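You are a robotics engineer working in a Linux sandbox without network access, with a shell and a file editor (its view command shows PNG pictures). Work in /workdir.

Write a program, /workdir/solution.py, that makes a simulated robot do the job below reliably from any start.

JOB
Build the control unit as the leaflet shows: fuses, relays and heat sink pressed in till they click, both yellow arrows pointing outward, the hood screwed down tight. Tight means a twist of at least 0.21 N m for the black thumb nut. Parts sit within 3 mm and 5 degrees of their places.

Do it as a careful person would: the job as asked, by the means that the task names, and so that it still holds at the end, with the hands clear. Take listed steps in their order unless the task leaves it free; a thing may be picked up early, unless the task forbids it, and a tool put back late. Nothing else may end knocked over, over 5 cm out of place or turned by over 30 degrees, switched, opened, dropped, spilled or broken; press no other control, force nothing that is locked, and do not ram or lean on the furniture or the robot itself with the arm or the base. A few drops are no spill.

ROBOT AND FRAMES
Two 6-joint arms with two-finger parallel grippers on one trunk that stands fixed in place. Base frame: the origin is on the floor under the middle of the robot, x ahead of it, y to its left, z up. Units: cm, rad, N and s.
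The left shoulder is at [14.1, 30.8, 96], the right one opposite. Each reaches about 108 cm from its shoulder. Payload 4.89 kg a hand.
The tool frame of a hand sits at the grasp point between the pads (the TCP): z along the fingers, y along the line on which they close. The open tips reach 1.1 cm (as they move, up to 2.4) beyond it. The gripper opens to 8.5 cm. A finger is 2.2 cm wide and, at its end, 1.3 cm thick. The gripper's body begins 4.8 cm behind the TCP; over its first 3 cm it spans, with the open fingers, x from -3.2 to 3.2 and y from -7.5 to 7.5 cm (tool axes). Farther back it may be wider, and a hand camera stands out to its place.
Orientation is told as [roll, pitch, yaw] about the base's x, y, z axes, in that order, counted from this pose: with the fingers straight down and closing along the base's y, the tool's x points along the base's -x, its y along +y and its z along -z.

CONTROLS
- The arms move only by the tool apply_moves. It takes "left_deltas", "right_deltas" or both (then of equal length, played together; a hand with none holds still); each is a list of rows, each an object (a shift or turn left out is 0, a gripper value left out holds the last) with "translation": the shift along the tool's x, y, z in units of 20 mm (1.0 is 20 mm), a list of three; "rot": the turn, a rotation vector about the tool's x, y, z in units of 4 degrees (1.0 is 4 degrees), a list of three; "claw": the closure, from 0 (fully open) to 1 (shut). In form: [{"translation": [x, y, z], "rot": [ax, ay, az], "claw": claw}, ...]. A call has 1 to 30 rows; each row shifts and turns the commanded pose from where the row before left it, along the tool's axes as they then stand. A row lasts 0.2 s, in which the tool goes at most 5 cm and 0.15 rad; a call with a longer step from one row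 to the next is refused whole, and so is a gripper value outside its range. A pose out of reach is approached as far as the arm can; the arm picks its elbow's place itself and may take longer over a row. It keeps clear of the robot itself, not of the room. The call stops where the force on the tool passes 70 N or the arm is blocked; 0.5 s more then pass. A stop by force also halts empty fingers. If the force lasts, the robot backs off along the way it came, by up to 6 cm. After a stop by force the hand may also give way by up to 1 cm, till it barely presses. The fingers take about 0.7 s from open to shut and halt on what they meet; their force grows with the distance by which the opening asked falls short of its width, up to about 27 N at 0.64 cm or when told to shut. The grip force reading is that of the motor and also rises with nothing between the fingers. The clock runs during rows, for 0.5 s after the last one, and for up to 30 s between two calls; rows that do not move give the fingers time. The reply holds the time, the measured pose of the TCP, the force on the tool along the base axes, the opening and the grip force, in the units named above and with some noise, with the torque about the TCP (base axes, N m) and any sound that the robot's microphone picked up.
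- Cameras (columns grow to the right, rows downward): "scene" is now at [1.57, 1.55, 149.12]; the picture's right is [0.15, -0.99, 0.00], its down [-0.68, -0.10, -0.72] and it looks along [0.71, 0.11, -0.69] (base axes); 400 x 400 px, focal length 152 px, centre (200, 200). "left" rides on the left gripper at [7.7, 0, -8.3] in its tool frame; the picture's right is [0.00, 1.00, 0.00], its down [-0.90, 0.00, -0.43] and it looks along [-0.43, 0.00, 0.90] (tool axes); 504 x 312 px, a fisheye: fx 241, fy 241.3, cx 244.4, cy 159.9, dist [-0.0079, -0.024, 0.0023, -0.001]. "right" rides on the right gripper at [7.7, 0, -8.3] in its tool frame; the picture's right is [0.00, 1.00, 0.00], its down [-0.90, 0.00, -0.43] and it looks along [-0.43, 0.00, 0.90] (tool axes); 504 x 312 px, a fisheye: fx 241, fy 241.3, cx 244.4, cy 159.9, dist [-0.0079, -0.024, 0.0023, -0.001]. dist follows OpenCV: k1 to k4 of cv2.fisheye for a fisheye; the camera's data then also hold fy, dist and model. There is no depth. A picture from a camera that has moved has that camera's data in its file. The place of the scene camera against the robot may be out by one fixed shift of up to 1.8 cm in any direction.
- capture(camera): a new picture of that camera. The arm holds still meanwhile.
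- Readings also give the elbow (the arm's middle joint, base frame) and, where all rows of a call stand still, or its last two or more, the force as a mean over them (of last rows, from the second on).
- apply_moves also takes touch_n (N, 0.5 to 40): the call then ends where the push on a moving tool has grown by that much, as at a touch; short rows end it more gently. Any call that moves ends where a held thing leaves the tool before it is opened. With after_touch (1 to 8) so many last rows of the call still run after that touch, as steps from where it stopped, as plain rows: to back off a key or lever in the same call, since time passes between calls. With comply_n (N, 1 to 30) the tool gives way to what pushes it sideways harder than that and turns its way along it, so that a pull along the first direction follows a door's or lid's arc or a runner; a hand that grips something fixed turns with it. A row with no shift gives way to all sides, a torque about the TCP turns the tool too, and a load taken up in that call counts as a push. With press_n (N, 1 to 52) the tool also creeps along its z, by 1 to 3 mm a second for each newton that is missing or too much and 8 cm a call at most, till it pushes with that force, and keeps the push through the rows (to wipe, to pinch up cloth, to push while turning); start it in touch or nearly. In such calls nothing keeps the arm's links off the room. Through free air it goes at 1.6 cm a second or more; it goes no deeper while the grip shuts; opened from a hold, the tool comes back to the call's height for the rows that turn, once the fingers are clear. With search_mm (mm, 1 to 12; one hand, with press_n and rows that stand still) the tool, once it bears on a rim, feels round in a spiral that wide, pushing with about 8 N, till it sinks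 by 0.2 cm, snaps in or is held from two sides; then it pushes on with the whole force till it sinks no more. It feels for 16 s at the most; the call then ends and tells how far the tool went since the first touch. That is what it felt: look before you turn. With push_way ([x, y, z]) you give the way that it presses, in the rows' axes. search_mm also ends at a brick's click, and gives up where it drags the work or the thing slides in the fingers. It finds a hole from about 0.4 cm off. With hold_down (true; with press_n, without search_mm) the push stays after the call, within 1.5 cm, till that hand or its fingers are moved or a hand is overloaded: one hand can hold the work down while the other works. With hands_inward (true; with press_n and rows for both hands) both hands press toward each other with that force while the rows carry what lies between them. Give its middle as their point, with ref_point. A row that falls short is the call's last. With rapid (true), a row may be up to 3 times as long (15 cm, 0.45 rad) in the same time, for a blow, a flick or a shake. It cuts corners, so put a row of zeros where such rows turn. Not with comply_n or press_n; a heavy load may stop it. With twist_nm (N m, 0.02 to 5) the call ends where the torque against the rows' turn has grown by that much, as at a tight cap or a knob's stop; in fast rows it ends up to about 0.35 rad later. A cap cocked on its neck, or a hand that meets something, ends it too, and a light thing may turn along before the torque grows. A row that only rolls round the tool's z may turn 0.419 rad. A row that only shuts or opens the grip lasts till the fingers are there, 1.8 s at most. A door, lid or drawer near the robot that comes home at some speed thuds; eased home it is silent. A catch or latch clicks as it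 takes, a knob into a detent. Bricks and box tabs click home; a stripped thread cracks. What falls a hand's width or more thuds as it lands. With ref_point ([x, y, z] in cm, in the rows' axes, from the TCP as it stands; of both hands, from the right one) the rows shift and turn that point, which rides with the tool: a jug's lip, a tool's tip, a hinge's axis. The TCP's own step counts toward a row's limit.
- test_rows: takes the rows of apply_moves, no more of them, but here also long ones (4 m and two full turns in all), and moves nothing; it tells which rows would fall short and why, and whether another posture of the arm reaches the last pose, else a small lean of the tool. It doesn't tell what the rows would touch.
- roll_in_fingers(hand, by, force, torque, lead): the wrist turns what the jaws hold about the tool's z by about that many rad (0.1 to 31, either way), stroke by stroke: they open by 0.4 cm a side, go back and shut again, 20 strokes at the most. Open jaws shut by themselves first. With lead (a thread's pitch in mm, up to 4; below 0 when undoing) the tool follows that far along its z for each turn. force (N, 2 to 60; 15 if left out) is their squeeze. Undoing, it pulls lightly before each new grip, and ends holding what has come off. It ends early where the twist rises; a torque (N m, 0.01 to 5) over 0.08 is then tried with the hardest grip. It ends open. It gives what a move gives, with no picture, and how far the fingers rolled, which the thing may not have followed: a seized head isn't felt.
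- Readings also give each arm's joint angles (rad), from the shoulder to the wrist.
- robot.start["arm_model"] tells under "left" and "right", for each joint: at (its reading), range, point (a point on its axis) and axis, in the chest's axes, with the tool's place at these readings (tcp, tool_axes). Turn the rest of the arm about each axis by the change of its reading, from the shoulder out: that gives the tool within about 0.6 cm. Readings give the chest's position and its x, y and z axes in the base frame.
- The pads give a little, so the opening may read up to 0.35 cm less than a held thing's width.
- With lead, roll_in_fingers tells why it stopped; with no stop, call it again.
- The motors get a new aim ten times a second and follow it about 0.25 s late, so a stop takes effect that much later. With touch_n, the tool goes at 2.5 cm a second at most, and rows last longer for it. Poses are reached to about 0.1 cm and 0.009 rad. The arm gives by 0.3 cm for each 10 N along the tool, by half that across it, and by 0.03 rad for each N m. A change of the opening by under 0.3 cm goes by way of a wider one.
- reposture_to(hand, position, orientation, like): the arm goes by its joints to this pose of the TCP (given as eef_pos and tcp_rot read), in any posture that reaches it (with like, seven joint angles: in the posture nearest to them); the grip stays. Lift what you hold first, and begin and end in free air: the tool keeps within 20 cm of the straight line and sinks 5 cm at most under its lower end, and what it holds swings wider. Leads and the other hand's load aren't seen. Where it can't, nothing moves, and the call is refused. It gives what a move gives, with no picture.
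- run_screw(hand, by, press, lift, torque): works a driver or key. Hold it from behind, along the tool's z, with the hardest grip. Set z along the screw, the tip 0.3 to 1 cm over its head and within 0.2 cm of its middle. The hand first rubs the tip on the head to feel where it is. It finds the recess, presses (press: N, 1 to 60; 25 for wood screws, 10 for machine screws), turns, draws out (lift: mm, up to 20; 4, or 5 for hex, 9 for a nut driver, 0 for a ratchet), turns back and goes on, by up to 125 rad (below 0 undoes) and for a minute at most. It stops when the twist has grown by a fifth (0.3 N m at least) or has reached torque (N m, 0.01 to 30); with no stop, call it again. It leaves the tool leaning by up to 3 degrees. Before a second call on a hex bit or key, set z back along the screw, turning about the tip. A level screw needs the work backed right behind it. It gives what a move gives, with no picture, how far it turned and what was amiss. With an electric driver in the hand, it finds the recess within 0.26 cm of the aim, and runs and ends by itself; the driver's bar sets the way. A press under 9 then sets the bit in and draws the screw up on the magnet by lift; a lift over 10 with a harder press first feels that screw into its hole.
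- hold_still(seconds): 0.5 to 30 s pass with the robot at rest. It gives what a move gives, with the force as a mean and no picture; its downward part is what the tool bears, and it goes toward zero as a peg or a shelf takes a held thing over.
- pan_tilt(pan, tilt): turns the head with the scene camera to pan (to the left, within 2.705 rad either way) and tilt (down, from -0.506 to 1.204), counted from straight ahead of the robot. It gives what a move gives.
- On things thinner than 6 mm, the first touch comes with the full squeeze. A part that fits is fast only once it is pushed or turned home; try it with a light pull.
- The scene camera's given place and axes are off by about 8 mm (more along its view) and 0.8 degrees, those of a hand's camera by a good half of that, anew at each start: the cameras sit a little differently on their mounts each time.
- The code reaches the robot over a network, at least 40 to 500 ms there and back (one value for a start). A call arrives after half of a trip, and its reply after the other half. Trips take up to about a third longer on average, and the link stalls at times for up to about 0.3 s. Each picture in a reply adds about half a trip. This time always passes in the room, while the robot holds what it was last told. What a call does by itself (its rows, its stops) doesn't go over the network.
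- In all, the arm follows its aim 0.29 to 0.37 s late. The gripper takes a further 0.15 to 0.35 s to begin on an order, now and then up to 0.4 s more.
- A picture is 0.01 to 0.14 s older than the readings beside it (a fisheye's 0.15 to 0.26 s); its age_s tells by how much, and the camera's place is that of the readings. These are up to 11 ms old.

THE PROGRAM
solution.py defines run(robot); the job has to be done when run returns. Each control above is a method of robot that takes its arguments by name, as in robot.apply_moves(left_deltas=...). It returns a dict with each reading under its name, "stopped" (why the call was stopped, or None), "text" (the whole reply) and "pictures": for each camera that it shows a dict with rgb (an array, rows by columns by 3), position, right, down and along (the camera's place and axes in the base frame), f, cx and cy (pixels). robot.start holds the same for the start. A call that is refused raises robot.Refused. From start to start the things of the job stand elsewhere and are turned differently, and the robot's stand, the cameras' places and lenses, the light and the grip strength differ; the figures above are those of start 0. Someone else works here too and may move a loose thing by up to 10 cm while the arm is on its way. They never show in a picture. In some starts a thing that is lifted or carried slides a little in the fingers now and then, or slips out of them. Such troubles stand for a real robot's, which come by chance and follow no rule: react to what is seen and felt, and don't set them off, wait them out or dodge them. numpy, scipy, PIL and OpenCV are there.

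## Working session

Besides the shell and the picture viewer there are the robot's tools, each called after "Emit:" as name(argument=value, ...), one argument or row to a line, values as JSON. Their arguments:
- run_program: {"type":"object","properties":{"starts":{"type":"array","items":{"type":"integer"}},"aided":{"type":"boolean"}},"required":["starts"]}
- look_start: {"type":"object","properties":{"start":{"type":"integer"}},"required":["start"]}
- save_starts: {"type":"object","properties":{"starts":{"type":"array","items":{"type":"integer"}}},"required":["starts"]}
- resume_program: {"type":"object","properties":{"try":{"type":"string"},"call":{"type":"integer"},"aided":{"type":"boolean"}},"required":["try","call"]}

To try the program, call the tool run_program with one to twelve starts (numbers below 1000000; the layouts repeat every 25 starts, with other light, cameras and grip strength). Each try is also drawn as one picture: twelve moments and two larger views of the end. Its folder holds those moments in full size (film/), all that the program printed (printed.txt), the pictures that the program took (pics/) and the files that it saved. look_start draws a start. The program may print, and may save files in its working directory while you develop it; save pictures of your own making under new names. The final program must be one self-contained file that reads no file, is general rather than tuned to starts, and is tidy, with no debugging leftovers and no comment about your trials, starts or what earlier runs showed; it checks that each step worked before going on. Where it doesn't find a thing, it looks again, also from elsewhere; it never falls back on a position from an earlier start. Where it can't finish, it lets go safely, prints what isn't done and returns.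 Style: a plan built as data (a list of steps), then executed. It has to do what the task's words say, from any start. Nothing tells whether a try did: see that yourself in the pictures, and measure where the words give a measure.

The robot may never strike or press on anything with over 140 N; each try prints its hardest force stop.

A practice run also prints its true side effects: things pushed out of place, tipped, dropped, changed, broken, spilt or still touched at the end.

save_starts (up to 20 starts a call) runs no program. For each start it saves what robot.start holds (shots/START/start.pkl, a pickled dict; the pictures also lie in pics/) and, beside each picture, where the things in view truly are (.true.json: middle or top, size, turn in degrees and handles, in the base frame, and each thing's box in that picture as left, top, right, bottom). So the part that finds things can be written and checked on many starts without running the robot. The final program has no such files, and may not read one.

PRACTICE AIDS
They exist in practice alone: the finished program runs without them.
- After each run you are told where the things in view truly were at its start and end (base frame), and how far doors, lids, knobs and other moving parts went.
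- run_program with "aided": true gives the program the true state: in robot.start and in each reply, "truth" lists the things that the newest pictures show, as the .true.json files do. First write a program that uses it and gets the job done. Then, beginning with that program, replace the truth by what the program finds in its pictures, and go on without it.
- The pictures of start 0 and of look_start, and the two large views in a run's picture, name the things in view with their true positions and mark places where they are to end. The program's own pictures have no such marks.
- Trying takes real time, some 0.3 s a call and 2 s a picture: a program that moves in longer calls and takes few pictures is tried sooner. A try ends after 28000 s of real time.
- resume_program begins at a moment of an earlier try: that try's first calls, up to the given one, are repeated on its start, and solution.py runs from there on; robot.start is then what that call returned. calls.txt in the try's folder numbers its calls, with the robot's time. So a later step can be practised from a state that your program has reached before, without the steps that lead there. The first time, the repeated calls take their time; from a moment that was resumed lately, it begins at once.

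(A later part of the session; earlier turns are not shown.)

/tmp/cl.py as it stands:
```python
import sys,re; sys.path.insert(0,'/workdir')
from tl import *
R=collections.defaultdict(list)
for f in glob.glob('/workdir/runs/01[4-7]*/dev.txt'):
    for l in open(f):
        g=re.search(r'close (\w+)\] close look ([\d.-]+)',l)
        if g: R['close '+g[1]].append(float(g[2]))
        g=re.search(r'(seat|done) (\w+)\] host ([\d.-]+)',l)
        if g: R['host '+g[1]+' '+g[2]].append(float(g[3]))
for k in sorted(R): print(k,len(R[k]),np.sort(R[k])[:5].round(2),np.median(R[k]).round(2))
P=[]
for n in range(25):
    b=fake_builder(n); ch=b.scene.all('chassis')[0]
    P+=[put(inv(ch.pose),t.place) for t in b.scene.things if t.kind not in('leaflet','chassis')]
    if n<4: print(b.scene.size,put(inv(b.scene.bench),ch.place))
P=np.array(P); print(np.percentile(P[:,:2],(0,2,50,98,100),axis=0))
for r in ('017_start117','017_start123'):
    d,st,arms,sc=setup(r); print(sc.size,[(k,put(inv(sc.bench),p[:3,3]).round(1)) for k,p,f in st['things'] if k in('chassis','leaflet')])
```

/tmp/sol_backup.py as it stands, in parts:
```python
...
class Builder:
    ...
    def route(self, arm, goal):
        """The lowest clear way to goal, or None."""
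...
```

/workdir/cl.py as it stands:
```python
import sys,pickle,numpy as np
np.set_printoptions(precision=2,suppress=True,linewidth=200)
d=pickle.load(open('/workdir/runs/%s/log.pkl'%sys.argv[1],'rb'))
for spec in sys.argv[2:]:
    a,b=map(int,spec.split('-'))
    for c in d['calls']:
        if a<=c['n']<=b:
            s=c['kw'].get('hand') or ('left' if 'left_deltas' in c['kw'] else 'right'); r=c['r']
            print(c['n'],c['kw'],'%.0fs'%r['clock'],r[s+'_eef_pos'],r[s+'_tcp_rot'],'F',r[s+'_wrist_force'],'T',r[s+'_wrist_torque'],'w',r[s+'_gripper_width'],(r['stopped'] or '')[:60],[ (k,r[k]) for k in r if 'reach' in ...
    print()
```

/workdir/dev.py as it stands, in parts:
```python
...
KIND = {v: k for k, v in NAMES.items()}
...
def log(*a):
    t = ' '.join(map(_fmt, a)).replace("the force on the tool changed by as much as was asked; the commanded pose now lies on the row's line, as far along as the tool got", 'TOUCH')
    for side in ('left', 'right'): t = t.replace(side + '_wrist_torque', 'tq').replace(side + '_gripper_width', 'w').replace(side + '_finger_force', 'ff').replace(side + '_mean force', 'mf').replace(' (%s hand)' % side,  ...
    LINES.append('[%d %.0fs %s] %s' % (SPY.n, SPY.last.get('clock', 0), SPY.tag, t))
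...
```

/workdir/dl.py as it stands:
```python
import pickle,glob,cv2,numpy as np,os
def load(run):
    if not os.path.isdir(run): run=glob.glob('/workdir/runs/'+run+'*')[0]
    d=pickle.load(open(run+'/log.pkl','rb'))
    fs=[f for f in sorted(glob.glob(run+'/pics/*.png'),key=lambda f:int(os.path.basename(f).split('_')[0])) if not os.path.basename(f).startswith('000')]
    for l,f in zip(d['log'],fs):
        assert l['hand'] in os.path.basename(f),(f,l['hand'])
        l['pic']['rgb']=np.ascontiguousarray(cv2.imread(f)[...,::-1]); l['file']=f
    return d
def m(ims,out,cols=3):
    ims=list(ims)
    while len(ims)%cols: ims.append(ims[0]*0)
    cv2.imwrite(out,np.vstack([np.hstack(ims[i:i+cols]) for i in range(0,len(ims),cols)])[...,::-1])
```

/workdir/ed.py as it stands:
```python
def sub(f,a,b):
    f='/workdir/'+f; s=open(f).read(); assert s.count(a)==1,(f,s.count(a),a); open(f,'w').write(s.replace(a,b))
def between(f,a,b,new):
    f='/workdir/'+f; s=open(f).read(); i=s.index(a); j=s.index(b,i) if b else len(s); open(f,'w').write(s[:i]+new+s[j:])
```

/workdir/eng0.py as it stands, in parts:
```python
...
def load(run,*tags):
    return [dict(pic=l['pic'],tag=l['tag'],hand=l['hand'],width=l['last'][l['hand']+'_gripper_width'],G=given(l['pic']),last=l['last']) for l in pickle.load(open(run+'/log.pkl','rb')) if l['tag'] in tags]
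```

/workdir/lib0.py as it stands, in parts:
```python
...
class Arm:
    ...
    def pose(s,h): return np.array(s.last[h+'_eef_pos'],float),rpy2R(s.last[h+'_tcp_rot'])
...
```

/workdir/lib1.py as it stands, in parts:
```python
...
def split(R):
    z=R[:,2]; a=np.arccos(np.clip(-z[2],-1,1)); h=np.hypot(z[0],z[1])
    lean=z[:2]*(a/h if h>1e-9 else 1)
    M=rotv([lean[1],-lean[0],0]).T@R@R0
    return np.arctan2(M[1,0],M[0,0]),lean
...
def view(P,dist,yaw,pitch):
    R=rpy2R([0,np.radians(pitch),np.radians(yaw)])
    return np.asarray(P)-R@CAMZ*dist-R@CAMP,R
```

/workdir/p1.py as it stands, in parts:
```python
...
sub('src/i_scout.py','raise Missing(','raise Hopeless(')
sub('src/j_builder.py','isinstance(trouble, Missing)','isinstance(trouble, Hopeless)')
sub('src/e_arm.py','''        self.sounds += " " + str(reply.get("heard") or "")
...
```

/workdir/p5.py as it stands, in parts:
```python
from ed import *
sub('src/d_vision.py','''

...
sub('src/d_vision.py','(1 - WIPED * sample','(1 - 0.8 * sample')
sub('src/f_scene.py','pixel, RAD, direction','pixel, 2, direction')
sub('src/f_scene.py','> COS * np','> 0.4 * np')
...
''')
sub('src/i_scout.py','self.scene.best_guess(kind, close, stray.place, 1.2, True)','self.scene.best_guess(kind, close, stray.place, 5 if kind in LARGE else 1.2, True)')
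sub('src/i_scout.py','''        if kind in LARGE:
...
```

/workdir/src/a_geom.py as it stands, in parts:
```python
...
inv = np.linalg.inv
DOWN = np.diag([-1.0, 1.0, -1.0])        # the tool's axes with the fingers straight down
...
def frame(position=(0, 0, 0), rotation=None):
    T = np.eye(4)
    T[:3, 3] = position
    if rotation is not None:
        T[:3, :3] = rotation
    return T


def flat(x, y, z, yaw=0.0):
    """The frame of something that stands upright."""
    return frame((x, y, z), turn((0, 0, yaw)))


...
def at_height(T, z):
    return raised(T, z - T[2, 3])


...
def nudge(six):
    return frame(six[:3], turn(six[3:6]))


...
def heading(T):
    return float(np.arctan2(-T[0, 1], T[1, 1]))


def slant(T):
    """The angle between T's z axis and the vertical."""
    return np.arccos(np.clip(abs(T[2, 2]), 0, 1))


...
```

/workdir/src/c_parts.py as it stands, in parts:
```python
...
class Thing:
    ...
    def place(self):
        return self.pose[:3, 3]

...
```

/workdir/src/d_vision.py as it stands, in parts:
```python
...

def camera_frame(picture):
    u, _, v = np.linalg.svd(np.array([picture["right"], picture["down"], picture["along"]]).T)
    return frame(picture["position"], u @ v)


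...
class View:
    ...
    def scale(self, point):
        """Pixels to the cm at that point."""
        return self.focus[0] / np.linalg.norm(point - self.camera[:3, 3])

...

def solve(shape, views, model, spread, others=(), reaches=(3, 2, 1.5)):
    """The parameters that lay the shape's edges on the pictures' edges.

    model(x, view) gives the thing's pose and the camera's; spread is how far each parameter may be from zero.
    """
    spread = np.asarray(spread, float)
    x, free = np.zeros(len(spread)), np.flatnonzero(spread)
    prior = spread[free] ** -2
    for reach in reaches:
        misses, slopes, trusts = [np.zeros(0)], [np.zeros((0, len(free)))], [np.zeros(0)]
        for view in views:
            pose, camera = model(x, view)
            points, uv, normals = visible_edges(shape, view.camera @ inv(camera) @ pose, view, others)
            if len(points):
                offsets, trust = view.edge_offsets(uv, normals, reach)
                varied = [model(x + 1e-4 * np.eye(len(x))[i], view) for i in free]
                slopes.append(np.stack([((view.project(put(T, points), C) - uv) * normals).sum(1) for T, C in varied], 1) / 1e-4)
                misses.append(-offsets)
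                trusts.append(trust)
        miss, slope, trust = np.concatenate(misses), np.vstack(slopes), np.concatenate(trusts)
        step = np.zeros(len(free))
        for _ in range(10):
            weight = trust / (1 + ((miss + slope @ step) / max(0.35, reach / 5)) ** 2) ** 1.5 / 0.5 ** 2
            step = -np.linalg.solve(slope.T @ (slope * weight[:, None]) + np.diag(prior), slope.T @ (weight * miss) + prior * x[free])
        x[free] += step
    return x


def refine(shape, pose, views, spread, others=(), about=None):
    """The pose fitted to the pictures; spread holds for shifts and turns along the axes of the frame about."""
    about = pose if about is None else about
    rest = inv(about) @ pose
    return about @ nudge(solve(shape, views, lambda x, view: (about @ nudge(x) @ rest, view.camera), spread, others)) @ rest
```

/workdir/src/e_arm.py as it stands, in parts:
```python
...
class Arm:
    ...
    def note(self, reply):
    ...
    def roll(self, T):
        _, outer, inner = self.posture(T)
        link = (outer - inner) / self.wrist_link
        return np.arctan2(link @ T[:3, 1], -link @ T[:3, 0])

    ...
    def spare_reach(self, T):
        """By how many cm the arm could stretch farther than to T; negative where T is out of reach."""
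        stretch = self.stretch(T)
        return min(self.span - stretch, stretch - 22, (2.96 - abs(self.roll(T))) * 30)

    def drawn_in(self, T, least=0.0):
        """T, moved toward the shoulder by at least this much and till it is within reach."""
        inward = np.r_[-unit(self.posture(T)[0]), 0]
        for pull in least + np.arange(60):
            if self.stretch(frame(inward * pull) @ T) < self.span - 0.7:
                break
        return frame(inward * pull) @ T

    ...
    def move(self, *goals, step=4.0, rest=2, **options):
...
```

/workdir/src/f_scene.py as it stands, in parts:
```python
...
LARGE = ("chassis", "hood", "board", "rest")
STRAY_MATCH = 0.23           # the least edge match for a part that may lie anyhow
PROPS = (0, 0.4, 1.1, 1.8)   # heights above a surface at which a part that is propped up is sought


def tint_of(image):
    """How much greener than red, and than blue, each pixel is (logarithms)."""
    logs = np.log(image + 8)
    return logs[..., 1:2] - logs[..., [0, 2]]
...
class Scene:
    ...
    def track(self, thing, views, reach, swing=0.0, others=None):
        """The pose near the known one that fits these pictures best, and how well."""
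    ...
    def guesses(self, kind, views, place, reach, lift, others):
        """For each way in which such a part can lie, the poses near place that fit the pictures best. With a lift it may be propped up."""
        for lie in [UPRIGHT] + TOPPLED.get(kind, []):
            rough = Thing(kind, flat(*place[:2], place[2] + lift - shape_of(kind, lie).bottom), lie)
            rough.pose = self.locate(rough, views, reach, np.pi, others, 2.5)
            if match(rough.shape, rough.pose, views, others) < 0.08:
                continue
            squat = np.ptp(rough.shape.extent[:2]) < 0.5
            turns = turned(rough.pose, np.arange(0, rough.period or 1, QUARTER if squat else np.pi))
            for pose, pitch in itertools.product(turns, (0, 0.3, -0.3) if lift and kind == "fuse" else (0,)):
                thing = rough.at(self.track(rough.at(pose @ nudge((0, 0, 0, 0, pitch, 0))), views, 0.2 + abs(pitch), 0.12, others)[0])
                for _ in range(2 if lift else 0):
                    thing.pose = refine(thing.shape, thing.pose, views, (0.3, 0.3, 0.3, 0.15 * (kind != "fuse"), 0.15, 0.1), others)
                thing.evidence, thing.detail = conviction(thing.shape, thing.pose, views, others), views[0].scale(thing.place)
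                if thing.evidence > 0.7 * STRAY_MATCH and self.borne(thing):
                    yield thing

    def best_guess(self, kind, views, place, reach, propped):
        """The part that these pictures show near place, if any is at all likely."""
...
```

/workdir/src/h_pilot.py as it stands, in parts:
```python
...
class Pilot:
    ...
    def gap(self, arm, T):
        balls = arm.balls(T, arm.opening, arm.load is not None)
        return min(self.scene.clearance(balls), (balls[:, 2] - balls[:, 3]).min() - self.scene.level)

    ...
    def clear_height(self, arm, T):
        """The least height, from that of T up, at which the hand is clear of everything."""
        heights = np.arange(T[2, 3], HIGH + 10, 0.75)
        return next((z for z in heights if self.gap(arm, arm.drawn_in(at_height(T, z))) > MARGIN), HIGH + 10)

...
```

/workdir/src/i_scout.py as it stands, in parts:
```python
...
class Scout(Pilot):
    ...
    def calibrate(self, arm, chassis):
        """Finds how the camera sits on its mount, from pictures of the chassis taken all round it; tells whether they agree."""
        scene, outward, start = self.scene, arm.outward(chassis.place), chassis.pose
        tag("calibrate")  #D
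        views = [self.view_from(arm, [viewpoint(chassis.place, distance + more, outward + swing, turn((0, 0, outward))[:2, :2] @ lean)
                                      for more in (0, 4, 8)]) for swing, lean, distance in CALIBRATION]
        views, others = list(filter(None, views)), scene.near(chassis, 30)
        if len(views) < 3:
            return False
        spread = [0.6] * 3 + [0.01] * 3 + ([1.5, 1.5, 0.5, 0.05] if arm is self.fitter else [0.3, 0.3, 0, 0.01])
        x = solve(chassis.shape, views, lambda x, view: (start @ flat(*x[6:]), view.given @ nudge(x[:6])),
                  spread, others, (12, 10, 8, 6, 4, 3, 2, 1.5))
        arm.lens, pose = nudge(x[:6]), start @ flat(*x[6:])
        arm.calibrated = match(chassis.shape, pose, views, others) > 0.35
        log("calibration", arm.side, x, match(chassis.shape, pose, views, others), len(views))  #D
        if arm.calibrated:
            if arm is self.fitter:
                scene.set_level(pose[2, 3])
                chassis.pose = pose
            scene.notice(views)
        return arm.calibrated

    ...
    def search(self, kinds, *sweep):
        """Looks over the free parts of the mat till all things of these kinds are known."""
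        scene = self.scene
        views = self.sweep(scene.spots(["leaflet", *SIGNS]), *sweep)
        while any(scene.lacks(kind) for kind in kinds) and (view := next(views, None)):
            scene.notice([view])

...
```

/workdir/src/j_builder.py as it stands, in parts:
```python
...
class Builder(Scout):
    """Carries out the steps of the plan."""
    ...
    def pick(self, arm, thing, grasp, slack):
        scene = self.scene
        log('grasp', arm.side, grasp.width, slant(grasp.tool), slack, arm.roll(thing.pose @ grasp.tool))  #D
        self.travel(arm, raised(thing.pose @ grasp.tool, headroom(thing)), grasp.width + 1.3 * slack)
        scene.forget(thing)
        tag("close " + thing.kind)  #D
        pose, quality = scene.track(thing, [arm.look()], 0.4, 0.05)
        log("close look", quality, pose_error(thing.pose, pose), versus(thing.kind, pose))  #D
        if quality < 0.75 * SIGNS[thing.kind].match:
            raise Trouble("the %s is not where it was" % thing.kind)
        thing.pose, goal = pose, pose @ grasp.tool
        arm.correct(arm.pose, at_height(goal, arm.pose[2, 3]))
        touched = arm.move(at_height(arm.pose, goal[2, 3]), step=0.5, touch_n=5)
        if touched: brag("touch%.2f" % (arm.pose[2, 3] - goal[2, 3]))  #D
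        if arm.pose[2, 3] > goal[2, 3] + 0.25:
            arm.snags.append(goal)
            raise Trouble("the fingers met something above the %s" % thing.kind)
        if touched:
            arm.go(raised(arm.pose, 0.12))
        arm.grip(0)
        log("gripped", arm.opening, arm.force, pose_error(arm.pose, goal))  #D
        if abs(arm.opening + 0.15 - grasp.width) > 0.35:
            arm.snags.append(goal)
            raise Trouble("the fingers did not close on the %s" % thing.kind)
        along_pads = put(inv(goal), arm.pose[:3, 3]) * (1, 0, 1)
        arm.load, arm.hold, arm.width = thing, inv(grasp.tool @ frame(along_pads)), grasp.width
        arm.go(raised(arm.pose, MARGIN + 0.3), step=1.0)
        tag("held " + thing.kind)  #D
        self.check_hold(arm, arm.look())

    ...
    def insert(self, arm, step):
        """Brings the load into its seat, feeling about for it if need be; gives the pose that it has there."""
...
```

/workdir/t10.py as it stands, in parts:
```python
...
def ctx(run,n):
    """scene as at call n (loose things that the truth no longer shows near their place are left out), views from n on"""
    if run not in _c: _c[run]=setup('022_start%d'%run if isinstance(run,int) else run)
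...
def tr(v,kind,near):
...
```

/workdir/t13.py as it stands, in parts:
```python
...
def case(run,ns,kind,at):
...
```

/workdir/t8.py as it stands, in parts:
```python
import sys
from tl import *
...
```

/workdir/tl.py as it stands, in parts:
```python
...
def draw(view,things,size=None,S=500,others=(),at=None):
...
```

```bash
cd /workdir && python cl.py 024_start137 80-85 162-168; python cl.py 024_start104 127-132; python cl.py 024_start102 206-219; python - <<'EOF'
import pickle
d=pickle.load(open('/workdir/runs/024_start137/log.pkl','rb'))
print([c['r']['text'] for c in d['calls'] if c['n']==83][0])
d=pickle.load(open('/workdir/runs/024_start104/log.pkl','rb'))
print([c['r']['text'] for c in d['calls'] if c['n']==130][0])
EOF
```

```text
80 {'left_deltas': 3} 252s [84.15, 29.02, 81.65] [0.004, 0.0, 0.004] F [0.3, -0.8, 0.6] T [0.0, -0.03, 0.0] w 2.69  []
81 {'left_deltas': 7} 254s [83.97, 28.6, 78.34] [0.004, 0.0, 0.004] F [0.7, 0.6, -1.3] T [-0.02, 0.0, -0.03] w 2.69  []
83 {'left_deltas': 6, 'touch_n': 5} 257s [83.91, 28.57, 76.95] [0.004, 0.0, 0.004] F [0.0, 0.3, 0.2] T [0.01, 0.0, -0.02] w 2.69  []
84 {'left_deltas': 2} 259s [83.91, 28.57, 76.96] [0.004, 0.0, 0.004] F [-0.5, -0.3, 0.4] T [-0.01, 0.01, -0.01] w 2.69  []
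85 {'left_deltas': 3} 261s [83.9, 28.57, 76.97] [0.005, -0.007, 0.003] F [0.1, -0.3, 0.1] T [-0.01, -0.01, -0.04] w 3.68  []

162 {'left_deltas': 3} 452s [76.82, 58.41, 81.71] [0.002, -0.002, 0.415] F [0.4, -0.1, -0.3] T [-0.01, 0.01, -0.01] w 2.71  []
163 {'left_deltas': 7} 454s [77.08, 58.65, 78.49] [-0.004, 0.002, 0.527] F [-0.2, 0.2, 0.0] T [0.0, 0.01, 0.01] w 2.71  []
165 {'left_deltas': 4} 457s [76.99, 58.71, 78.46] [-0.004, 0.002, 0.527] F [0.1, -0.7, -0.3] T [-0.02, 0.01, 0.01] w 2.71  []
166 {'left_deltas': 6, 'touch_n': 5} 459s [76.99, 58.79, 76.63] [-0.004, 0.002, 0.527] F [0.4, 0.2, 0.5] T [0.01, -0.01, 0.04] w 2.71  []
167 {'left_deltas': 3} 461s [76.99, 58.79, 76.64] [-0.004, 0.002, 0.527] F [-1.0, -0.1, -0.1] T [-0.03, 0.0, -0.01] w 0.02  []
168 {'left_deltas': 2} 462s [76.99, 58.79, 76.64] [-0.004, 0.002, 0.527] F [0.9, 0.6, -0.2] T [0.0, 0.0, 0.03] w 0.02  []

127 {'left_deltas': 3} 318s [65.43, 32.34, 76.66] [-0.001, -0.005, 0.003] F [-0.6, 0.1, -0.4] T [0.03, 0.05, -0.02] w 1.2  []
128 {'left_deltas': 5} 320s [65.41, 32.38, 78.84] [-0.001, -0.005, 0.003] F [0.0, 0.6, -0.5] T [-0.02, -0.02, 0.01] w 1.2  []
130 {'left_deltas': 20} 325s [70.57, 37.12, 82.01] [0.0, 0.002, 1.309] F [-1.2, -0.6, 0.5] T [0.01, -0.08, 0.0] w 0.0 stopped in row 18 (left hand): the held thing left the tool; [('heard', 'thud')]
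131 {'left_deltas': 2} 326s [70.6, 37.18, 81.91] [0.002, 0.003, 1.309] F [-0.1, 0.1, 0.2] T [-0.03, 0.03, -0.02] w 0.0  []
132 {'left_deltas': 3} 328s [70.6, 37.18, 81.9] [0.002, 0.003, 1.309] F [-0.5, -0.3, 0.1] T [0.03, -0.03, -0.02] w 1.0  []

206 {'right_deltas': 4} 508s [80.08, -51.98, 78.41] [-0.002, 0.913, 3.046] F [0.1, 0.7, 0.0] T [-0.01, 0.01, -0.03] w 2.72  []
207 {'right_deltas': 6, 'touch_n': 5} 510s [80.19, -51.97, 76.54] [-0.002, 0.913, 3.046] F [0.8, 0.3, -0.4] T [-0.01, -0.01, -0.01] w 2.72  []
208 {'right_deltas': 3} 512s [80.19, -51.97, 76.53] [-0.002, 0.913, 3.046] F [-1.0, -0.9, 0.7] T [0.01, 0.04, -0.01] w 1.11  []
209 {'right_deltas': 5} 513s [80.13, -51.95, 78.61] [-0.002, 0.913, 3.046] F [-0.5, -0.5, 0.2] T [0.0, 0.04, 0.0] w 1.11  []
211 {'right_deltas': 2} 519s [80.13, -51.95, 78.6] [-0.002, 0.913, 3.046] F [-0.2, -0.2, 0.9] T [0.01, 0.0, -0.01] w 1.11  []
212 {'right_deltas': 9, 'touch_n': 10} 522s [80.1, -51.95, 81.81] [-0.002, 0.913, 3.046] F [-0.5, -0.4, -0.4] T [0.02, 0.0, -0.04] w 1.11  []
213 {'right_deltas': 2} 527s [80.1, -51.95, 81.81] [-0.002, 0.913, 3.046] F [1.1, 0.4, 0.3] T [-0.03, -0.02, -0.01] w 1.11  []
214 {'right_deltas': 9, 'touch_n': 10} 529s [80.13, -51.93, 85.07] [-0.002, 0.913, 3.046] F [-0.5, -0.2, -0.6] T [0.01, 0.0, -0.03] w 1.11  []
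215 {'right_deltas': 2} 534s [80.13, -51.93, 85.06] [-0.002, 0.913, 3.046] F [0.0, -0.1, 0.9] T [0.01, -0.01, 0.01] w 1.11  []
216 {'right_deltas': 9, 'touch_n': 10} 536s [80.01, -51.99, 88.25] [-0.002, 0.913, 3.046] F [0.1, 0.3, -0.2] T [-0.02, 0.0, -0.02] w 1.11  []
217 {'right_deltas': 30} 545s [80.58, -55.3, 79.18] [0.37, -0.166, -0.183] F [0.0, 0.1, 0.1] T [0.03, 0.01, 0.01] w 1.11  []
218 {'right_deltas': 21} 550s [80.93, -57.59, 77.6] [0.0, -0.663, 1.946] F [0.0, -0.4, -0.2] T [-0.01, 0.03, 0.04] w 1.11  []
219 {'right_deltas': 12, 'touch_n': 4} 552s [80.88, -57.67, 76.58] [0.0, -0.665, 1.946] F [-0.2, -0.3, 0.5] T [-0.03, 0.0, -0.01] w 1.11 stopped in row 6 (right hand): the force on the tool changed []

clock: 257.2
left_eef_pos: [83.91, 28.57, 76.95]
left_tcp_rot: [0.004, 0.0, 0.004]
left_wrist_force: [0.0, 0.3, 0.2]
left_mean force: [0.32, -0.13, -0.17]
left_wrist_torque: [0.01, 0.0, -0.02]
left_gripper_width: 2.69
left_finger_force: 0.1
left_joint angles: [0.002, 0.937, 0.0, 1.169, 2.105, 1.574, 0.005]
left_elbow: [40.4, 41.41, 121.26]
right_eef_pos: [40.16, -56.54, 107.85]
right_tcp_rot: [-0.004, 0.002, 0.005]
right_wrist_force: [-0.1, -0.4, -0.4]
right_mean force: [-0.01, -0.03, 0.02]
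right_wrist_torque: [0.0, 0.04, -0.01]
right_gripper_width: 8.5
right_finger_force: 0.0
right_joint angles: [-0.77, -0.346, 0.0, 2.016, 1.672, 1.574, -0.775]
right_elbow: [-3.94, -31.38, 135.96]
left joints allow a turn about the tool's z of: [2.967, -2.967]
chest position: [-0.0, -0.01, 95.98]
chest axes: [[1.0, 0.0, 0.0], [0.0, 1.0, 0.0], [0.0, 0.0, 1.0]]
head pan, tilt: [0.192, 0.696]
clock: 324.8
left_eef_pos: [70.57, 37.12, 82.01]
left_tcp_rot: [0.0, 0.002, 1.309]
left_wrist_force: [-1.2, -0.6, 0.5]
left_wrist_torque: [0.01, -0.08, 0.0]
left_gripper_width: 0.0
left_finger_force: 28.2
left_joint angles: [-0.134, 0.585, 0.0, 1.688, 2.271, 1.569, 1.175]
left_elbow: [29.55, 44.39, 131.22]
right_eef_pos: [39.73, -56.12, 107.65]
right_tcp_rot: [-0.002, -0.004, -0.003]
right_wrist_force: [-0.6, -0.3, 0.3]
right_wrist_torque: [0.03, -0.05, -0.04]
right_gripper_width: 8.51
right_finger_force: 0.1
right_joint angles: [-0.771, -0.361, 0.0, 2.033, 1.674, 1.569, -0.768]
right_elbow: [-4.08, -31.15, 135.76]
left joints allow a turn about the tool's z of: [4.189, -1.745]
chest position: [-0.05, -0.03, 96.0]
chest axes: [[1.0, -0.0001, 0.0005], [0.0001, 1.0, 0.0003], [-0.0005, -0.0003, 1.0]]
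head pan, tilt: [0.241, 0.764]
heard: thud
stopped in row 18 (left hand): the held thing left the tool; the commanded pose is now the measured one
```

```bash
cd /workdir && cat > t19.py <<'EOF'
import glob,re,pickle,numpy as np
np.set_printoptions(precision=1,suppress=True,linewidth=200)
for f in sorted(glob.glob('runs/*/dev.txt')):
    L=open(f).read().split('\n'); d=None
    for i,l in enumerate(L):
        if 'TROUBLE' in l and 'slipped out' in l:
            n=int(l[1:].split()[0]); 
            if d is None: d=pickle.load(open(f.replace('dev.txt','log.pkl'),'rb'))
            c=[c for c in d['calls'] if c['n']<=n][-1]; p=[c for c in d['calls'] if c['n']<n][-1]; s=c['kw'].get('hand') or ('left' if 'left_deltas' in c['kw'] else 'right')
            fell=next((x for x in L[i+1:i+6] if '] fell' in x),'')
            m=re.search(r"'centre': \[(.*?)\].*'tilt': (\d+)",fell); sl=next((x for x in L[i+1:i+3] if '] slipped' in x),'')
            at=np.array(c['r'][s+'_eef_pos']); fr=np.array(p['r'][s+'_eef_pos'])
            row=re.search(r'row (\d+)',c['r']['stopped'] or '')
            print(f[5:17],n,l.split(']')[0].split(None,2)[2],'| row',row and row.group(1),'of',c['kw'].get(s+'_deltas'),'from',fr,'at',at,'fell',m and (np.array(eval(m.group(1)))-[*at[:2],74]),m and m.group(2),c['r'].get('heard',''))
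EOF
timeout 200 python t19.py
```

```text
014_start101 152 seat fuse | row 12 of 16 from [92.6 38.1 79.5] at [78.1 22.2 83.6] fell None None 
014_start107 59 seat spacer | row 12 of 14 from [60.5 37.9 78.9] at [70.7 15.1 81.6] fell None None 
017_start114 313 held nut | row 11 of 11 from [103.8 -63.5  79.4] at [ 91.9 -64.8  79.2] fell None None 
019_start101 335 seat hood | row 12 of 30 from [103.  -11.5  86.1] at [94.  -1.5 86.1] fell [ 4.3 -3.8  4.7] 0 
019_start101 354 seat hood | row 11 of 30 from [97.4 -4.7 85.9] at [90.8  3.1 91.4] fell [ 4.2 -2.5  4.7] 0 
019_start107 133 seat spacer | row 30 of 30 from [60.5 37.8 78.9] at [78.9 15.1 83.3] fell [-1.1  1.1  1.3] 0 
019_start126 77 seat spacer | row 11 of 19 from [63.1 19.8 78.8] at [68.8 25.3 85.4] fell [-1.7 -6.2  0.6] 90 
019_start133 129 seat spacer | row 18 of 21 from [86.4 20.5 78.9] at [78.7 24.7 83.6] fell [-1.9  6.1  1.3] 90 
019_start135 99 seat spacer | row 21 of 23 from [ 78.  -20.1  78.9] at [ 74.7 -45.1  81.4] fell [0.8 5.2 1.3] 0 
020_start102 372 seat spacer | row 10 of 24 from [ 53.3 -10.5  78.8] at [ 59.7 -17.7  81.1] fell [-5.3  4.2  0.6] 90 
022_start135 101 seat spacer | row 16 of 22 from [ 78.1 -20.3  78.7] at [ 75.5 -39.9  80.5] fell [0.8 6.3 1.3] 0 
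022_start135 465 seat nut | row 22 of 30 from [ 92.2 -71.   79.2] at [ 77.  -51.7  86. ] fell [ 3.3 -4.1  0.9] 0 
023_start105 131 seat fan | row None of 20 from [74.6 30.9 82.1] at [74.6 30.9 82.1] fell [ 0.1 -0.1  3.2] 0 
023_start107 448 seat nut | row 20 of 30 from [ 67.6 -22.8  79. ] at [75.6  1.8 81.4] fell [-1.4 -5.3  0.9] 0 
023_start109 433 held relay | row None of 5 from [ 54.8 -11.5  79.7] at [ 54.8 -11.5  79.7] fell [0.5 0.2 1.2] 0 
023_start109 434 held relay | row 1 of 2 from [ 54.8 -11.5  79.7] at [ 54.8 -11.5  79.7] fell [0.5 0.2 1.2] 0 
023_start133 78 seat spacer | row 14 of 22 from [64.6 21.9 78.7] at [69.5 34.1 82.8] fell [-1.8 -3.6  0.6] 0 
024_start102 243 seat spacer | row 12 of 13 from [ 80.2 -55.9  78.8] at [ 74.6 -45.4  80.3] fell [  0.8 -12.    0.6] 90 
024_start104 130 seat spacer | row 18 of 20 from [65.4 32.4 78.8] at [70.6 37.1 82. ] fell None None thud
024_start138 161 seat spacer | row 30 of 30 from [94.2 63.3 78.7] at [78.9 26.9 80.8] fell [5.7 7.6 0.6] 90 
024_start141 250 seat relay | row 19 of 30 from [58.6  1.4 79.7] at [ 64.9 -22.8  79.9] fell [-1.7  6.1  1.2] 0 
024_start141 338 held hood | row None of 5 from [104.  -42.7  85.8] at [104.  -42.7  85.8] fell [ 0.7 -0.2  4.7] 0 
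024_start141 339 held hood | row 1 of 2 from [104.  -42.7  85.8] at [104.  -42.7  85.8] fell [ 0.7 -0.2  4.7] 0 
024_start141 383 seat nut | row 14 of 25 from [ 89.2 -33.3  79. ] at [ 76.3 -34.3  87.9] fell [13.5  3.1  0.9] 180 
```

```bash
cd /workdir && cat t10.py && sed -n '/step 12/,$p' runs/024_start105/dev.txt | cut -c1-260 | head -50
```

```text
from tl import *
from t8 import scene_at
_c={}
def ctx(run,n):
    """scene as at call n (loose things that the truth no longer shows near their place are left out), views from n on"""
    if run not in _c: _c[run]=setup('022_start%d'%run if isinstance(run,int) else run)
    d,st,arms,sc=_c[run]; scene_at(d,sc,n)
    return sc,lambda k: mkview(min(d['log'],key=lambda l:abs(l['n']-k)),arms),d
def tr(v,kind,near):
    c=[t for t in v.log['truth'] or [] if KIND.get(t['name'])==kind]
    return min(c,key=lambda t:np.linalg.norm(np.array(t['centre'][:2])-near[:2])) if c else None
======== step 12 hood cpu 71
[148 400s hover hood] grasp left 1.140 0.282 1.200 1.423
[151 409s close hood] close look 0.668 [0.111 0.019 0.    0.    0.    0.005] truth-est [-0.06 -0.05 -0.04] yaw 0.4 tilt 0
[154 416s close hood] gripped 1.140 [-0.7 -0.3 -0.8] [-0.086  0.065  0.021  0.004 -0.     0.002]
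[156 418s held hood] hold 1.140 0.471 0.100 0.000 truth-est [-0.02  0.06  0.08] yaw -0.4 tilt 0
[159 429s seat hood] TROUBLE DROP hood
[160 431s seat hood] slipped [80.337 15.837 83.828]
[162 436s seat hood] strays ['0.00 [80.3 15.8 83.8]']
[165 443s examine hood] fell {'name': 'clear hood', 'centre': [83.9, 13.1, 80.4], 'size': [22.6, 12.6, 9.4], 'yaw': 79.0, 'tilt': 18, 'foot_top_z': [74.0, 86.9], 'handles': [[85.2, 12.9, 84.1]]} [80.337 15.837 83.828] [7.929 9.247 6.359]
[169 454s examine hood] identify (np.float64(0.17427260921396545), array([83.668, 13.148, 74.671]), Lie(spin=0, tip=0), np.float64(0.0)) TRUE [83.9, 13.1, 80.4] yaw 79.0 tilt 18
[177 502s hover hood] hover **MISSED spacer [84.8 20.2 74. ]; **MISSED hood [94.   3.1 76.2] 
[177 502s hover hood] grasp left 1.140 0.000 1.200 -1.538
[180 511s close hood] close look 0.244 [-0.479  0.396  0.     0.     0.     0.036] truth-est [ 0.08 -0.58 -0.04] yaw -0.3 tilt 18
[182 515s close hood] TROUBLE the fingers met something above the hood
[185 522s close hood] strays ['0.00 [84.3 13.3 74. ]']
[192 539s examine hood] identify (np.float64(0.18728229583531825), array([83.774, 12.908, 74.041]), Lie(spin=0, tip=0), np.float64(2.1073424255447017e-08)) TRUE [83.8, 13.0, 80.4] yaw 80.0 tilt 18
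[250 718s hover hood] hover **MISSED spacer [84.8 20.2 74. ] 
[250 718s hover hood] grasp left 1.140 0.000 1.200 1.555
[253 727s close hood] close look 0.319 [0.071 0.425 0.    0.    0.    0.011] truth-est [-0.17 -0.43 -0.04] yaw -1.4 tilt 18
[255 731s close hood] TROUBLE the fingers met something above the hood
[258 738s close hood] strays ['0.00 [83.9 13.  74. ]']
[265 756s examine hood] identify (np.float64(0.1910091004902346), array([83.369, 13.264, 74.041]), Lie(spin=0, tip=0), np.float64(0.0)) TRUE [83.4, 13.3, 80.4] yaw 80.0 tilt 18
[325 938s hover hood] hover **MISSED spacer [84.8 20.2 74. ] 
[325 938s hover hood] grasp left 1.140 0.350 1.200 1.451
[328 947s close hood] close look 0.180 [-0.097 -0.021  0.     0.     0.     0.009] truth-est [-0.13  0.07 -0.04] yaw -0.9 tilt 18
[328 947s close hood] TROUBLE the hood is not where it was
[331 955s close hood] strays ['0.00 [83.3 13.4 74. ]']
[338 973s examine hood] identify (np.float64(0.21498144716312367), array([82.673, 13.587, 74.397]), Lie(spin=0, tip=0), np.float64(0.07567533928795553)) TRUE [83.1, 13.4, 80.4] yaw 79.0 tilt 18
[348 1026s hover hood] hover **MISSED spacer [84.8 20.2 74. ] 
[348 1026s hover hood] grasp left 1.140 0.350 1.200 -1.417
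[351 1035s close hood] close look 0.225 [-0.217 -0.363  0.     0.     0.    -0.001] truth-est [-0.06  0.12 -0.04] yaw 2.0 tilt 18
[353 1039s close hood] TROUBLE the fingers met something above the hood
[356 1046s close hood] strays ['0.00 [83.4 13.6 74. ]']
[363 1064s examine hood] identify (np.float64(0.22398516370429603), array([82.503, 13.18 , 74.444]), Lie(spin=0, tip=0), np.float64(0.07483100026069786)) TRUE [83.0, 13.4, 80.4] yaw 80.0 tilt 18
[369 1108s hover hood] hover **MISSED spacer [84.8 20.2 74. ]; hood 0.8/0 
[369 1108s hover hood] grasp left 1.140 0.350 1.200 1.452
[372 1117s close hood] close look 0.187 [-0.554  0.407  0.     0.     0.     0.053] truth-est [-0.24 -0.5  -0.04] yaw -2.6 tilt 18
[372 1117s close hood] TROUBLE the hood is not where it was
[375 1125s close hood] strays ['0.00 [83.8 13.5 74. ]']
[382 1143s examine hood] identify (np.float64(0.2026624051639348), array([82.403, 12.987, 74.377]), Lie(spin=0, tip=0), np.float64(0.08115172010167129)) TRUE [83.0, 13.4, 80.4] yaw 80.0 tilt 18
[388 1187s hover hood] hover **MISSED spacer [84.8 20.2 74. ]; hood 0.8/0 
[388 1187s hover hood] grasp left 1.140 0.350 1.200 1.450
[391 1196s close hood] close look 0.144 [ 0.433 -0.411  0.     0.     0.     0.041] truth-est [-1.24  0.41 -0.04] yaw -1.9 tilt 18
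[391 1196s close hood] TROUBLE the hood is not where it was
[394 1203s close hood] strays ['0.00 [83.8 13.4 74. ]']
[401 1221s examine hood] identify (np.float64(0.2146481336233813), array([82.473, 13.294, 74.44 ]), Lie(spin=0, tip=0), np.float64(0.07703250855241396)) TRUE [83.0, 13.4, 80.4] yaw 80.0 tilt 18
```

```bash
cd /workdir && cat > /tmp/e2.py <<'EOF'
import sys; sys.path.insert(0,'/workdir')
from ed import *
sub('src/d_vision.py','''def refine(shape, pose, views, spread, others=(), about=None):
    """The pose fitted to the pictures; spread holds for shifts and turns along the axes of the frame about."""
    about = pose if about is None else about
    rest = inv(about) @ pose
    return about @ nudge(solve(shape, views, lambda x, view: (about @ nudge(x) @ rest, view.camera), spread, others)) @ rest
''','''def refine(shape, pose, views, spread, others=(), reaches=FINE):
    """The pose fitted to the pictures; spread holds for shifts and turns along its own axes."""
    return pose @ nudge(solve(shape, views, lambda x, view: (pose @ nudge(x), view.camera), spread, others, reaches))
''')
sub('src/d_vision.py','def solve(shape, views, model, spread, others=(), reaches=(3, 2, 1.5)):','def solve(shape, views, model, spread, others, reaches):')
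sub('src/d_vision.py','''
def camera_frame(picture):''','''
COARSE, FINE = (12, 10, 8, 6, 4, 3, 2, 1.5), (3, 2, 1.5)        # pixels within which edges are sought, round by round


def camera_frame(picture):''')
sub('src/i_scout.py','''x = solve(chassis.shape, views, lambda x, view: (start @ flat(*x[6:]), view.given @ nudge(x[:6])),
                  spread, others, (12, 10, 8, 6, 4, 3, 2, 1.5))''','''x = solve(chassis.shape, views, lambda x, view: (start @ flat(*x[6:]), view.given @ nudge(x[:6])), spread, others, COARSE)''')
sub('src/f_scene.py','''propped up is sought
''','''propped up is sought
TILTS = {                    # and the turns about its x and y that are tried then, besides none
    "fuse": [(0, 0.3), (0, -0.3)],
    **{kind: [(0.3, 0), (-0.3, 0), (0, 0.17), (0, -0.17)] for kind in ("board", "hood")},
}
''')
between('src/f_scene.py','''            for pose, pitch in itertools.product(turns''','''                thing.evidence, thing.detail = conviction''','''            for pose, tilt in itertools.product(turns, [(0, 0)] + (TILTS.get(kind, []) if lift else [])):
                leeway = 0.2 + 0.6 * np.hypot(*tilt) * rough.shape.extent.max()
                thing = rough.at(self.track(rough.at(pose @ nudge((0, 0, 0, *tilt, 0))), views, leeway, 0.12, others)[0])
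                for reaches in (COARSE if kind in LARGE else FINE, FINE) if lift else ():
                    thing.pose = refine(thing.shape, thing.pose, views, (0.3, 0.3, 0.3, 0.15 * (kind != "fuse"), 0.15, 0.1), others, reaches)
''')
between('src/j_builder.py','''        touched = arm.move(at_height(arm.pose, goal[2, 3]), step=0.5, touch_n=5)
''','''        if touched: brag''','''        for _ in range(2):
            touched = arm.move(at_height(arm.pose, goal[2, 3]), step=0.5, touch_n=5)
            if touched or arm.pose[2, 3] < goal[2, 3] + 0.2:
                break
''')
EOF
python /tmp/e2.py && grep -n "about=" src/*.py; python build.py && cat > t20.py <<'EOF'
from t13 import *
C=[('024_start105',(165,167,169),'hood',(80.3,15.8,83.8))]
for run,k in (('024_start106','hood'),('024_start108','board')):
    d=pickle.load(open('/workdir/runs/%s/log.pkl'%run,'rb')); ns=[l['n'] for l in d['log'] if l['tag']=='examine '+k][:3]; l=[l for l in d['log'] if l['n']==ns[0]][0]
    C.append((run,ns,k,[t['centre'] for t in l['truth'] if KIND.get(t['name'])==k][0]))
ims=[]
for c in C:
    sc,vs,kind,at=case(*c); sc.things=[t for t in sc.things if t.kind!=kind]; t0=time.time()
    best=sc.best_guess(kind,vs,at,5,True); print(c[:2],'%.0fs'%(time.time()-t0),best.evidence,slant(best.pose),best.place,heading(best.pose),tr(vs[0],kind,at),flush=True)
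    ims.append(np.vstack([draw(v,[best],S=300,size=best.shape.extent.max()*v.scale(at)+22) for v in vs]))
cv2.imwrite('/tmp/a.png',np.hstack(ims)[...,::-1])
EOF
timeout 550 python t20.py
```

```text
2119 lines
('024_start105', (165, 167, 169)) 72s 0.5505427300799111 0.3257332854197084 [82.438 13.386 76.021] 1.3811310563677475 {'name': 'clear hood', 'centre': [83.9, 13.1, 80.4], 'size': [22.6, 12.6, 9.4], 'yaw': 79.0, 'tilt': 18, 'foot_top_z': [74.0, 86.9], 'handles': [[85.2, 12.9, 84.1]]}
('024_start106', [154, 156, 158]) 38s 0.4738406218427101 0.10888456512206779 [77.985 12.169 76.365] 1.6137128576209558 {'name': 'clear hood', 'centre': [78.6, 12.0, 81.1], 'size': [22.6, 12.6, 9.4], 'yaw': 92.0, 'tilt': 6, 'foot_top_z': [75.3, 86.8], 'handles': [[78.9, 11.8, 84.9]]}
('024_start108', [175, 177, 179]) 115s 0.5760274056547028 0.009018080026495697 [74.694 31.086 75.843] -1.5743607326874058 {'name': 'control board', 'centre': [74.7, 31.0, 77.3], 'size': [14.0, 10.0, 2.8], 'yaw': -90.0, 'tilt': 0, 'foot_top_z': [75.9, 78.7]}
```

```bash
cd /workdir && cat tl.py | head -70; cat t8.py | head -30
```

```text
import os,glob,pickle,json,sys,time
for f in sorted(glob.glob('/workdir/src/*.py')): exec(compile(open(f).read(),f,'exec'))
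from dl import load,m
np.set_printoptions(precision=3,suppress=True,linewidth=200)
class FakeArm:
    def __init__(s,lens=None): s.lens=np.eye(4) if lens is None else nudge(np.array(lens)); s.opening=8.5; s.calibrated=lens is not None
def mkview(l,arms):
    a=arms[l['hand']]; a.opening=l['last'][l['hand']+'_gripper_width']; v=View(a,l['pic']); v.log=l; return v
NAMES={'board':'control board','spacer':'white spacer','fan':'cooling fan','inlet':'mains inlet','hood':'clear hood','fuse':'cartridge fuse','relay':'plug-in relay','sink':'heat sink','nut':'black thumb nut','rest':'fuse rest','chassis':'steel chassis','leaflet':'leaflet'}
KIND={v:k for k,v in NAMES.items()}
def truthing(t):
    k=KIND.get(t['name'])
    if not k: return None
    T=flat(*t['centre'][:2],t['centre'][2] if k=='fuse' else t['foot_top_z'][0],np.radians(t['yaw']))
    if k=='leaflet': T=T@flat(0,-9.65,0)
    return Thing(k,T)
def draw(view,things,size=None,S=500,others=(),at=None):
    uvs=[visible_edges(t.shape,t.pose,view,[o for o in others if o is not t])[1] for t in things]; uv=np.vstack(uvs+[np.zeros((0,2))])
    if at is not None: c=np.array(at); h=size
    elif len(uv): c=(uv.min(0)+uv.max(0))/2; h=size or (np.ptp(uv,axis=0).max()/2+8)
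    else: c=view.centre; h=160
    f=S/(2*h); M=np.array([[f,0,S/2-f*c[0]],[0,f,S/2-f*c[1]]])
    im=cv2.warpAffine(view.data['rgb'],M,(S,S),flags=cv2.INTER_CUBIC)
    for k,uv in enumerate(uvs):
        for a in uv@M[:,:2].T+M[:,2]: cv2.circle(im,tuple(map(int,np.round(a))),1,[(255,0,0),(0,255,255),(255,0,255)][k%3],-1)
    return im

def report(scene,truth):
    T=[t for t in map(truthing,truth) if t]; used=set(); out=[]
    for t in scene.things:
        c=[(np.linalg.norm(t.place[:2]-u.place[:2]),i) for i,u in enumerate(T) if u.kind==t.kind]
        d,i=min(c) if c else (99,0)
        if d<2.5:
            used.add(i); out.append('%s %.1f/%.0f e%.1f'%(t.kind,d,np.degrees(wrap(heading(t.pose)-heading(T[i].pose)+(np.pi if t.kind=='fan' else 0),t.period or 1e-9)),t.evidence))
        else: out.append('**FALSE %s %s e%.2f'%(t.kind,t.place.round(1),t.evidence))
    out+=['**MISSED %s %s'%(u.kind,u.place.round(1)) for i,u in enumerate(T) if i not in used]
    return '; '.join(out)
def alltruth(L):
    seen={}
    for l in L:
        for t in l['truth'] or []: seen[(t['name'],round(t['centre'][0]),round(t['centre'][1]))]=t
    return list(seen.values())
ALLSPOTS=False
def log(*a): pass
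def tag(*a): pass
def brag(*a): pass
def keep(**a): pass
def induce(*a): pass
def fell(*a): return ""
class FakeRobot:
    def __init__(s,n): s.start=pickle.load(open(f'/workdir/shots/{n}/start.pkl','rb'))
def layout(n):
    seen={}
    for f in glob.glob(f'/workdir/shots/{n}/**/*.true.json',recursive=True):
        d=json.load(open(f)); d=d if isinstance(d,list) else d.get('things',d.get('truth'))
        for t in d: seen[(t['name'],tuple(t['centre']))]=t
    out=[u for u in map(truthing,seen.values()) if u]
    for u in out:
        if u.kind=='fan': u.pose=u.pose@flat(0,0,0,np.pi)
    return out
def fake_builder(n):
    b=Builder(FakeRobot(n)); b.scene=sc=Scene(*find_bench(b.robot.start['pictures']['scene']))
    sc.things=layout(n)
    if not sc.all('chassis'): sc.things.append(Thing('chassis',flat(74.7,26,74,-np.pi/2) if n not in (14,21) else flat(73.3,-38.4,74,-np.pi/4)))
    ch=sc.all('chassis')[0]; ch.fitted=True
    if not sc.all('leaflet'): sc.things.append(Thing('leaflet',ch.pose@flat(8,31.5,0)))
    b.arms.sort(key=lambda a:a.stretch(frame(ch.place,DOWN)))
    return b
def truthing(t):
    k=KIND.get(t['name'])
import sys
from tl import *
def scene_at(d,sc,n):
    st=max((s for s in d['states'].values() if s['call']<=n),key=lambda s:s['call'])
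    sc.things=[]
    for k,p,f in st['things']:
        t=Thing(k,p); t.fitted=f; sc.things.append(t)
    return sc
if __name__=='__main__':
  for run,n0,fell in (('019_start126',83,(67.1,19.1)),('019_start133',135,(76.8,30.8)),('019_start135',105,(75.5,-39.9)),('019_start107',139,(77.8,16.2))):
    d,st,arms,sc=setup(run); scene_at(d,sc,n0)
    for l in [l for l in d['log'] if l['n']>=n0][:3]:
        v=mkview(l,arms); t0=time.time(); c=sc.strays('spacer',v)
        print(run,l['n'],'%.1fs'%(time.time()-t0),'scale %.1f'%v.scale(np.r_[fell,74.6]),[('%.2f %.2f'%(t.evidence,t.closure),'%.1f'%np.linalg.norm(t.place[:2]-fell),'T' if t.lie.tip else 'U','%.0f'%v.scale(t.place)) for t in c[:6]],len(c))
```

```bash
cd /workdir && cat > t21.py <<'EOF'
from t10 import *
class R: pass
sc,V,d=ctx('024_start102',209); c=[c for c in d['calls'] if c['n']==209][0]
r=R(); r.start=dict(d['start']); b=Builder(r); b.scene=sc; a=b.arms[1]; a.note(c['r'])
sc.things=[t for t in sc.things if t.kind!='spacer' or t.fitted or np.linalg.norm(t.place[:2]-(92.7,-59.3))<1]
goal=frame((80.93,-57.59,78.7),Rotation.from_euler('xyz',(0,-0.663,1.946)).as_matrix()@DOWN)
a.load=Thing('spacer',np.eye(4)); a.hold=frame((0,0,1.5)); a.width=1.18
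print(a.roll(a.pose),a.roll(goal),b.gap(a,a.pose),b.gap(a,goal))
start=a.pose; step=1.6
for pull in (0,8,18,30):
    ends = [at_height(T, min(start[2, 3], goal[2, 3])) for T in (start, goal)]
    corners = [ends[0]] + [a.drawn_in(T, pull) for T in ends if pull] + [ends[1]]
    line = [ends[0]] + [T for leg in zip(corners, corners[1:]) for T in a.between(*leg, step)]
    heights = [b.clear_height(a, T) for T in line]
    heights[0], heights[-1] = max(heights[0], start[2, 3]), max(heights[-1], goal[2, 3])
    way = [a.drawn_in(at_height(T, z)) for T, z in zip(line, maximum_filter1d(heights, 3))] + [goal]
    print(pull,np.round(heights,1))
    for i,leg in enumerate(zip([start]+way,way)):
        g=min(b.gap(a,T) for T in a.between(*leg,1.5,0.15)); s=min(a.spare_reach(T) for T in a.between(*leg,1.5,0.15))
        if g<1 or s<0.2: print('   ',i,'gap %.2f spare %.2f roll %.2f'%(g,s,a.roll(leg[1])))
print(b.route(a,goal,step) is not None)
EOF
timeout 300 python t21.py
```

```text
2.9579647909522997 -2.5673970151122383 2.0253741494227846 1.6873170936887982
0 [78.6 78.6 78.6 78.6 78.6 78.6 78.6 79.4 79.4 79.4 79.4 79.4 79.4 79.4 79.4 79.4 79.4 79.4 79.4 79.4 79.4 79.4 79.4 79.4 79.4 79.4 79.4 79.4 79.4 79.4 79.4 79.4 79.4 79.4 79.4 79.4 79.4 79.4 79.4
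 78.6 78.6 78.6 79.4]
    0 gap 2.03 spare 0.06 roll 2.96
8 [78.6 79.4 80.1 80.1 79.4 80.1 80.9 80.9 80.9 80.9 80.9 79.4 79.4 79.4 79.4 79.4 79.4 79.4 79.4 79.4 79.4 79.4 79.4 79.4 79.4 79.4 79.4 79.4 79.4 79.4 79.4 79.4 79.4 79.4 79.4 79.4 79.4 79.4 79.4
 79.4 79.4 79.4 79.4 79.4 78.6 78.6 78.6 78.6 78.6 78.6 78.6 78.6 78.6 79.4 79.4]
    0 gap 2.34 spare 0.06 roll 2.96
    1 gap 2.27 spare 0.06 roll 2.96
    2 gap 2.27 spare 0.06 roll 2.96
    3 gap 2.27 spare 0.06 roll 2.96
    4 gap 2.13 spare 0.06 roll 2.96
    5 gap 2.18 spare 0.06 roll 2.96
    6 gap 1.85 spare 0.06 roll 2.96
18 [78.6 79.4 80.1 80.1 80.1 80.1 80.9 79.4 79.4 79.4 78.6 78.6 78.6 78.6 78.6 78.6 78.6 78.6 78.6 79.4 79.4 79.4 79.4 79.4 79.4 79.4 79.4 79.4 79.4 79.4 79.4 79.4 79.4 79.4 79.4 79.4 79.4 79.4 79.4
 79.4 79.4 79.4 79.4 79.4 79.4 79.4 79.4 79.4 79.4 78.6 78.6 78.6 78.6 78.6 78.6 78.6 78.6 78.6 78.6 78.6 78.6 78.6 79.4 78.6 78.6 79.4 79.4]
    0 gap 2.34 spare 0.06 roll 2.96
    1 gap 2.26 spare 0.06 roll 2.96
    2 gap 2.27 spare 0.06 roll 2.96
    3 gap 2.27 spare 0.06 roll 2.96
    4 gap 1.81 spare 0.06 roll 2.96
    5 gap 1.97 spare 0.06 roll 2.96
    6 gap 1.85 spare 0.06 roll 2.96
    7 gap 2.19 spare 0.06 roll 2.96
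    8 gap 2.30 spare 0.06 roll 2.96
    9 gap 2.45 spare 0.06 roll 2.96
    10 gap 2.45 spare 0.06 roll 2.96
    11 gap 2.33 spare 0.06 roll 2.96
    12 gap 2.33 spare 0.06 roll 2.96
30 [78.6 80.1 80.1 80.1 80.1 80.9 80.1 79.4 79.4 78.6 78.6 78.6 78.6 78.6 78.6 78.6 78.6 78.6 78.6 78.6 78.6 78.6 78.6 78.6 78.6 78.6 79.4 79.4 79.4 79.4 79.4 79.4 79.4 79.4 79.4 79.4 79.4 79.4 79.4
 79.4 79.4 79.4 79.4 79.4 79.4 79.4 79.4 79.4 79.4 79.4 79.4 79.4 79.4 79.4 79.4 79.4 78.6 78.6 78.6 78.6 78.6 78.6 78.6 78.6 78.6 78.6 78.6 78.6 78.6 78.6 78.6 78.6 78.6 78.6 78.6 78.6 79.4 78.6
 78.6 79.4 79.4]
    0 gap 2.88 spare 0.06 roll 2.96
    1 gap 2.27 spare 0.06 roll 2.96
    2 gap 2.27 spare 0.06 roll 2.96
    3 gap 2.27 spare 0.06 roll 2.96
    4 gap 2.18 spare 0.06 roll 2.96
    5 gap 1.85 spare 0.06 roll 2.96
    6 gap 1.85 spare 0.06 roll 2.96
    7 gap 2.15 spare 0.06 roll 2.96
    8 gap 2.45 spare 0.06 roll 2.96
    9 gap 2.45 spare 0.06 roll 2.96
    10 gap 2.15 spare 0.06 roll 2.96
    11 gap 2.33 spare 0.06 roll 2.96
    12 gap 2.33 spare 0.06 roll 2.96
    13 gap 2.33 spare 0.06 roll 2.96
    14 gap 2.33 spare 0.06 roll 2.96
    15 gap 2.33 spare 0.06 roll 2.96
    16 gap 2.33 spare 0.06 roll 2.96
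    17 gap 2.33 spare 0.06 roll 2.96
    18 gap 2.33 spare -0.09 roll 2.96
    19 gap 2.33 spare -1.47 roll 2.96
    20 gap 2.21 spare -1.64 roll 2.83
    21 gap 2.11 spare -1.76 roll 2.70
    22 gap 2.02 spare -1.81 roll 2.57
    23 gap 1.94 spare -1.81 roll 2.44
    24 gap 1.87 spare -1.74 roll 2.30
    25 gap 2.57 spare -1.82 roll 2.17
    26 gap 2.52 spare -1.60 roll 2.04
    27 gap 2.49 spare -1.33 roll 1.91
    28 gap 2.47 spare -1.00 roll 1.78
    29 gap 2.46 spare -0.61 roll 1.65
    30 gap 2.46 spare -0.18 roll 1.51
False
```

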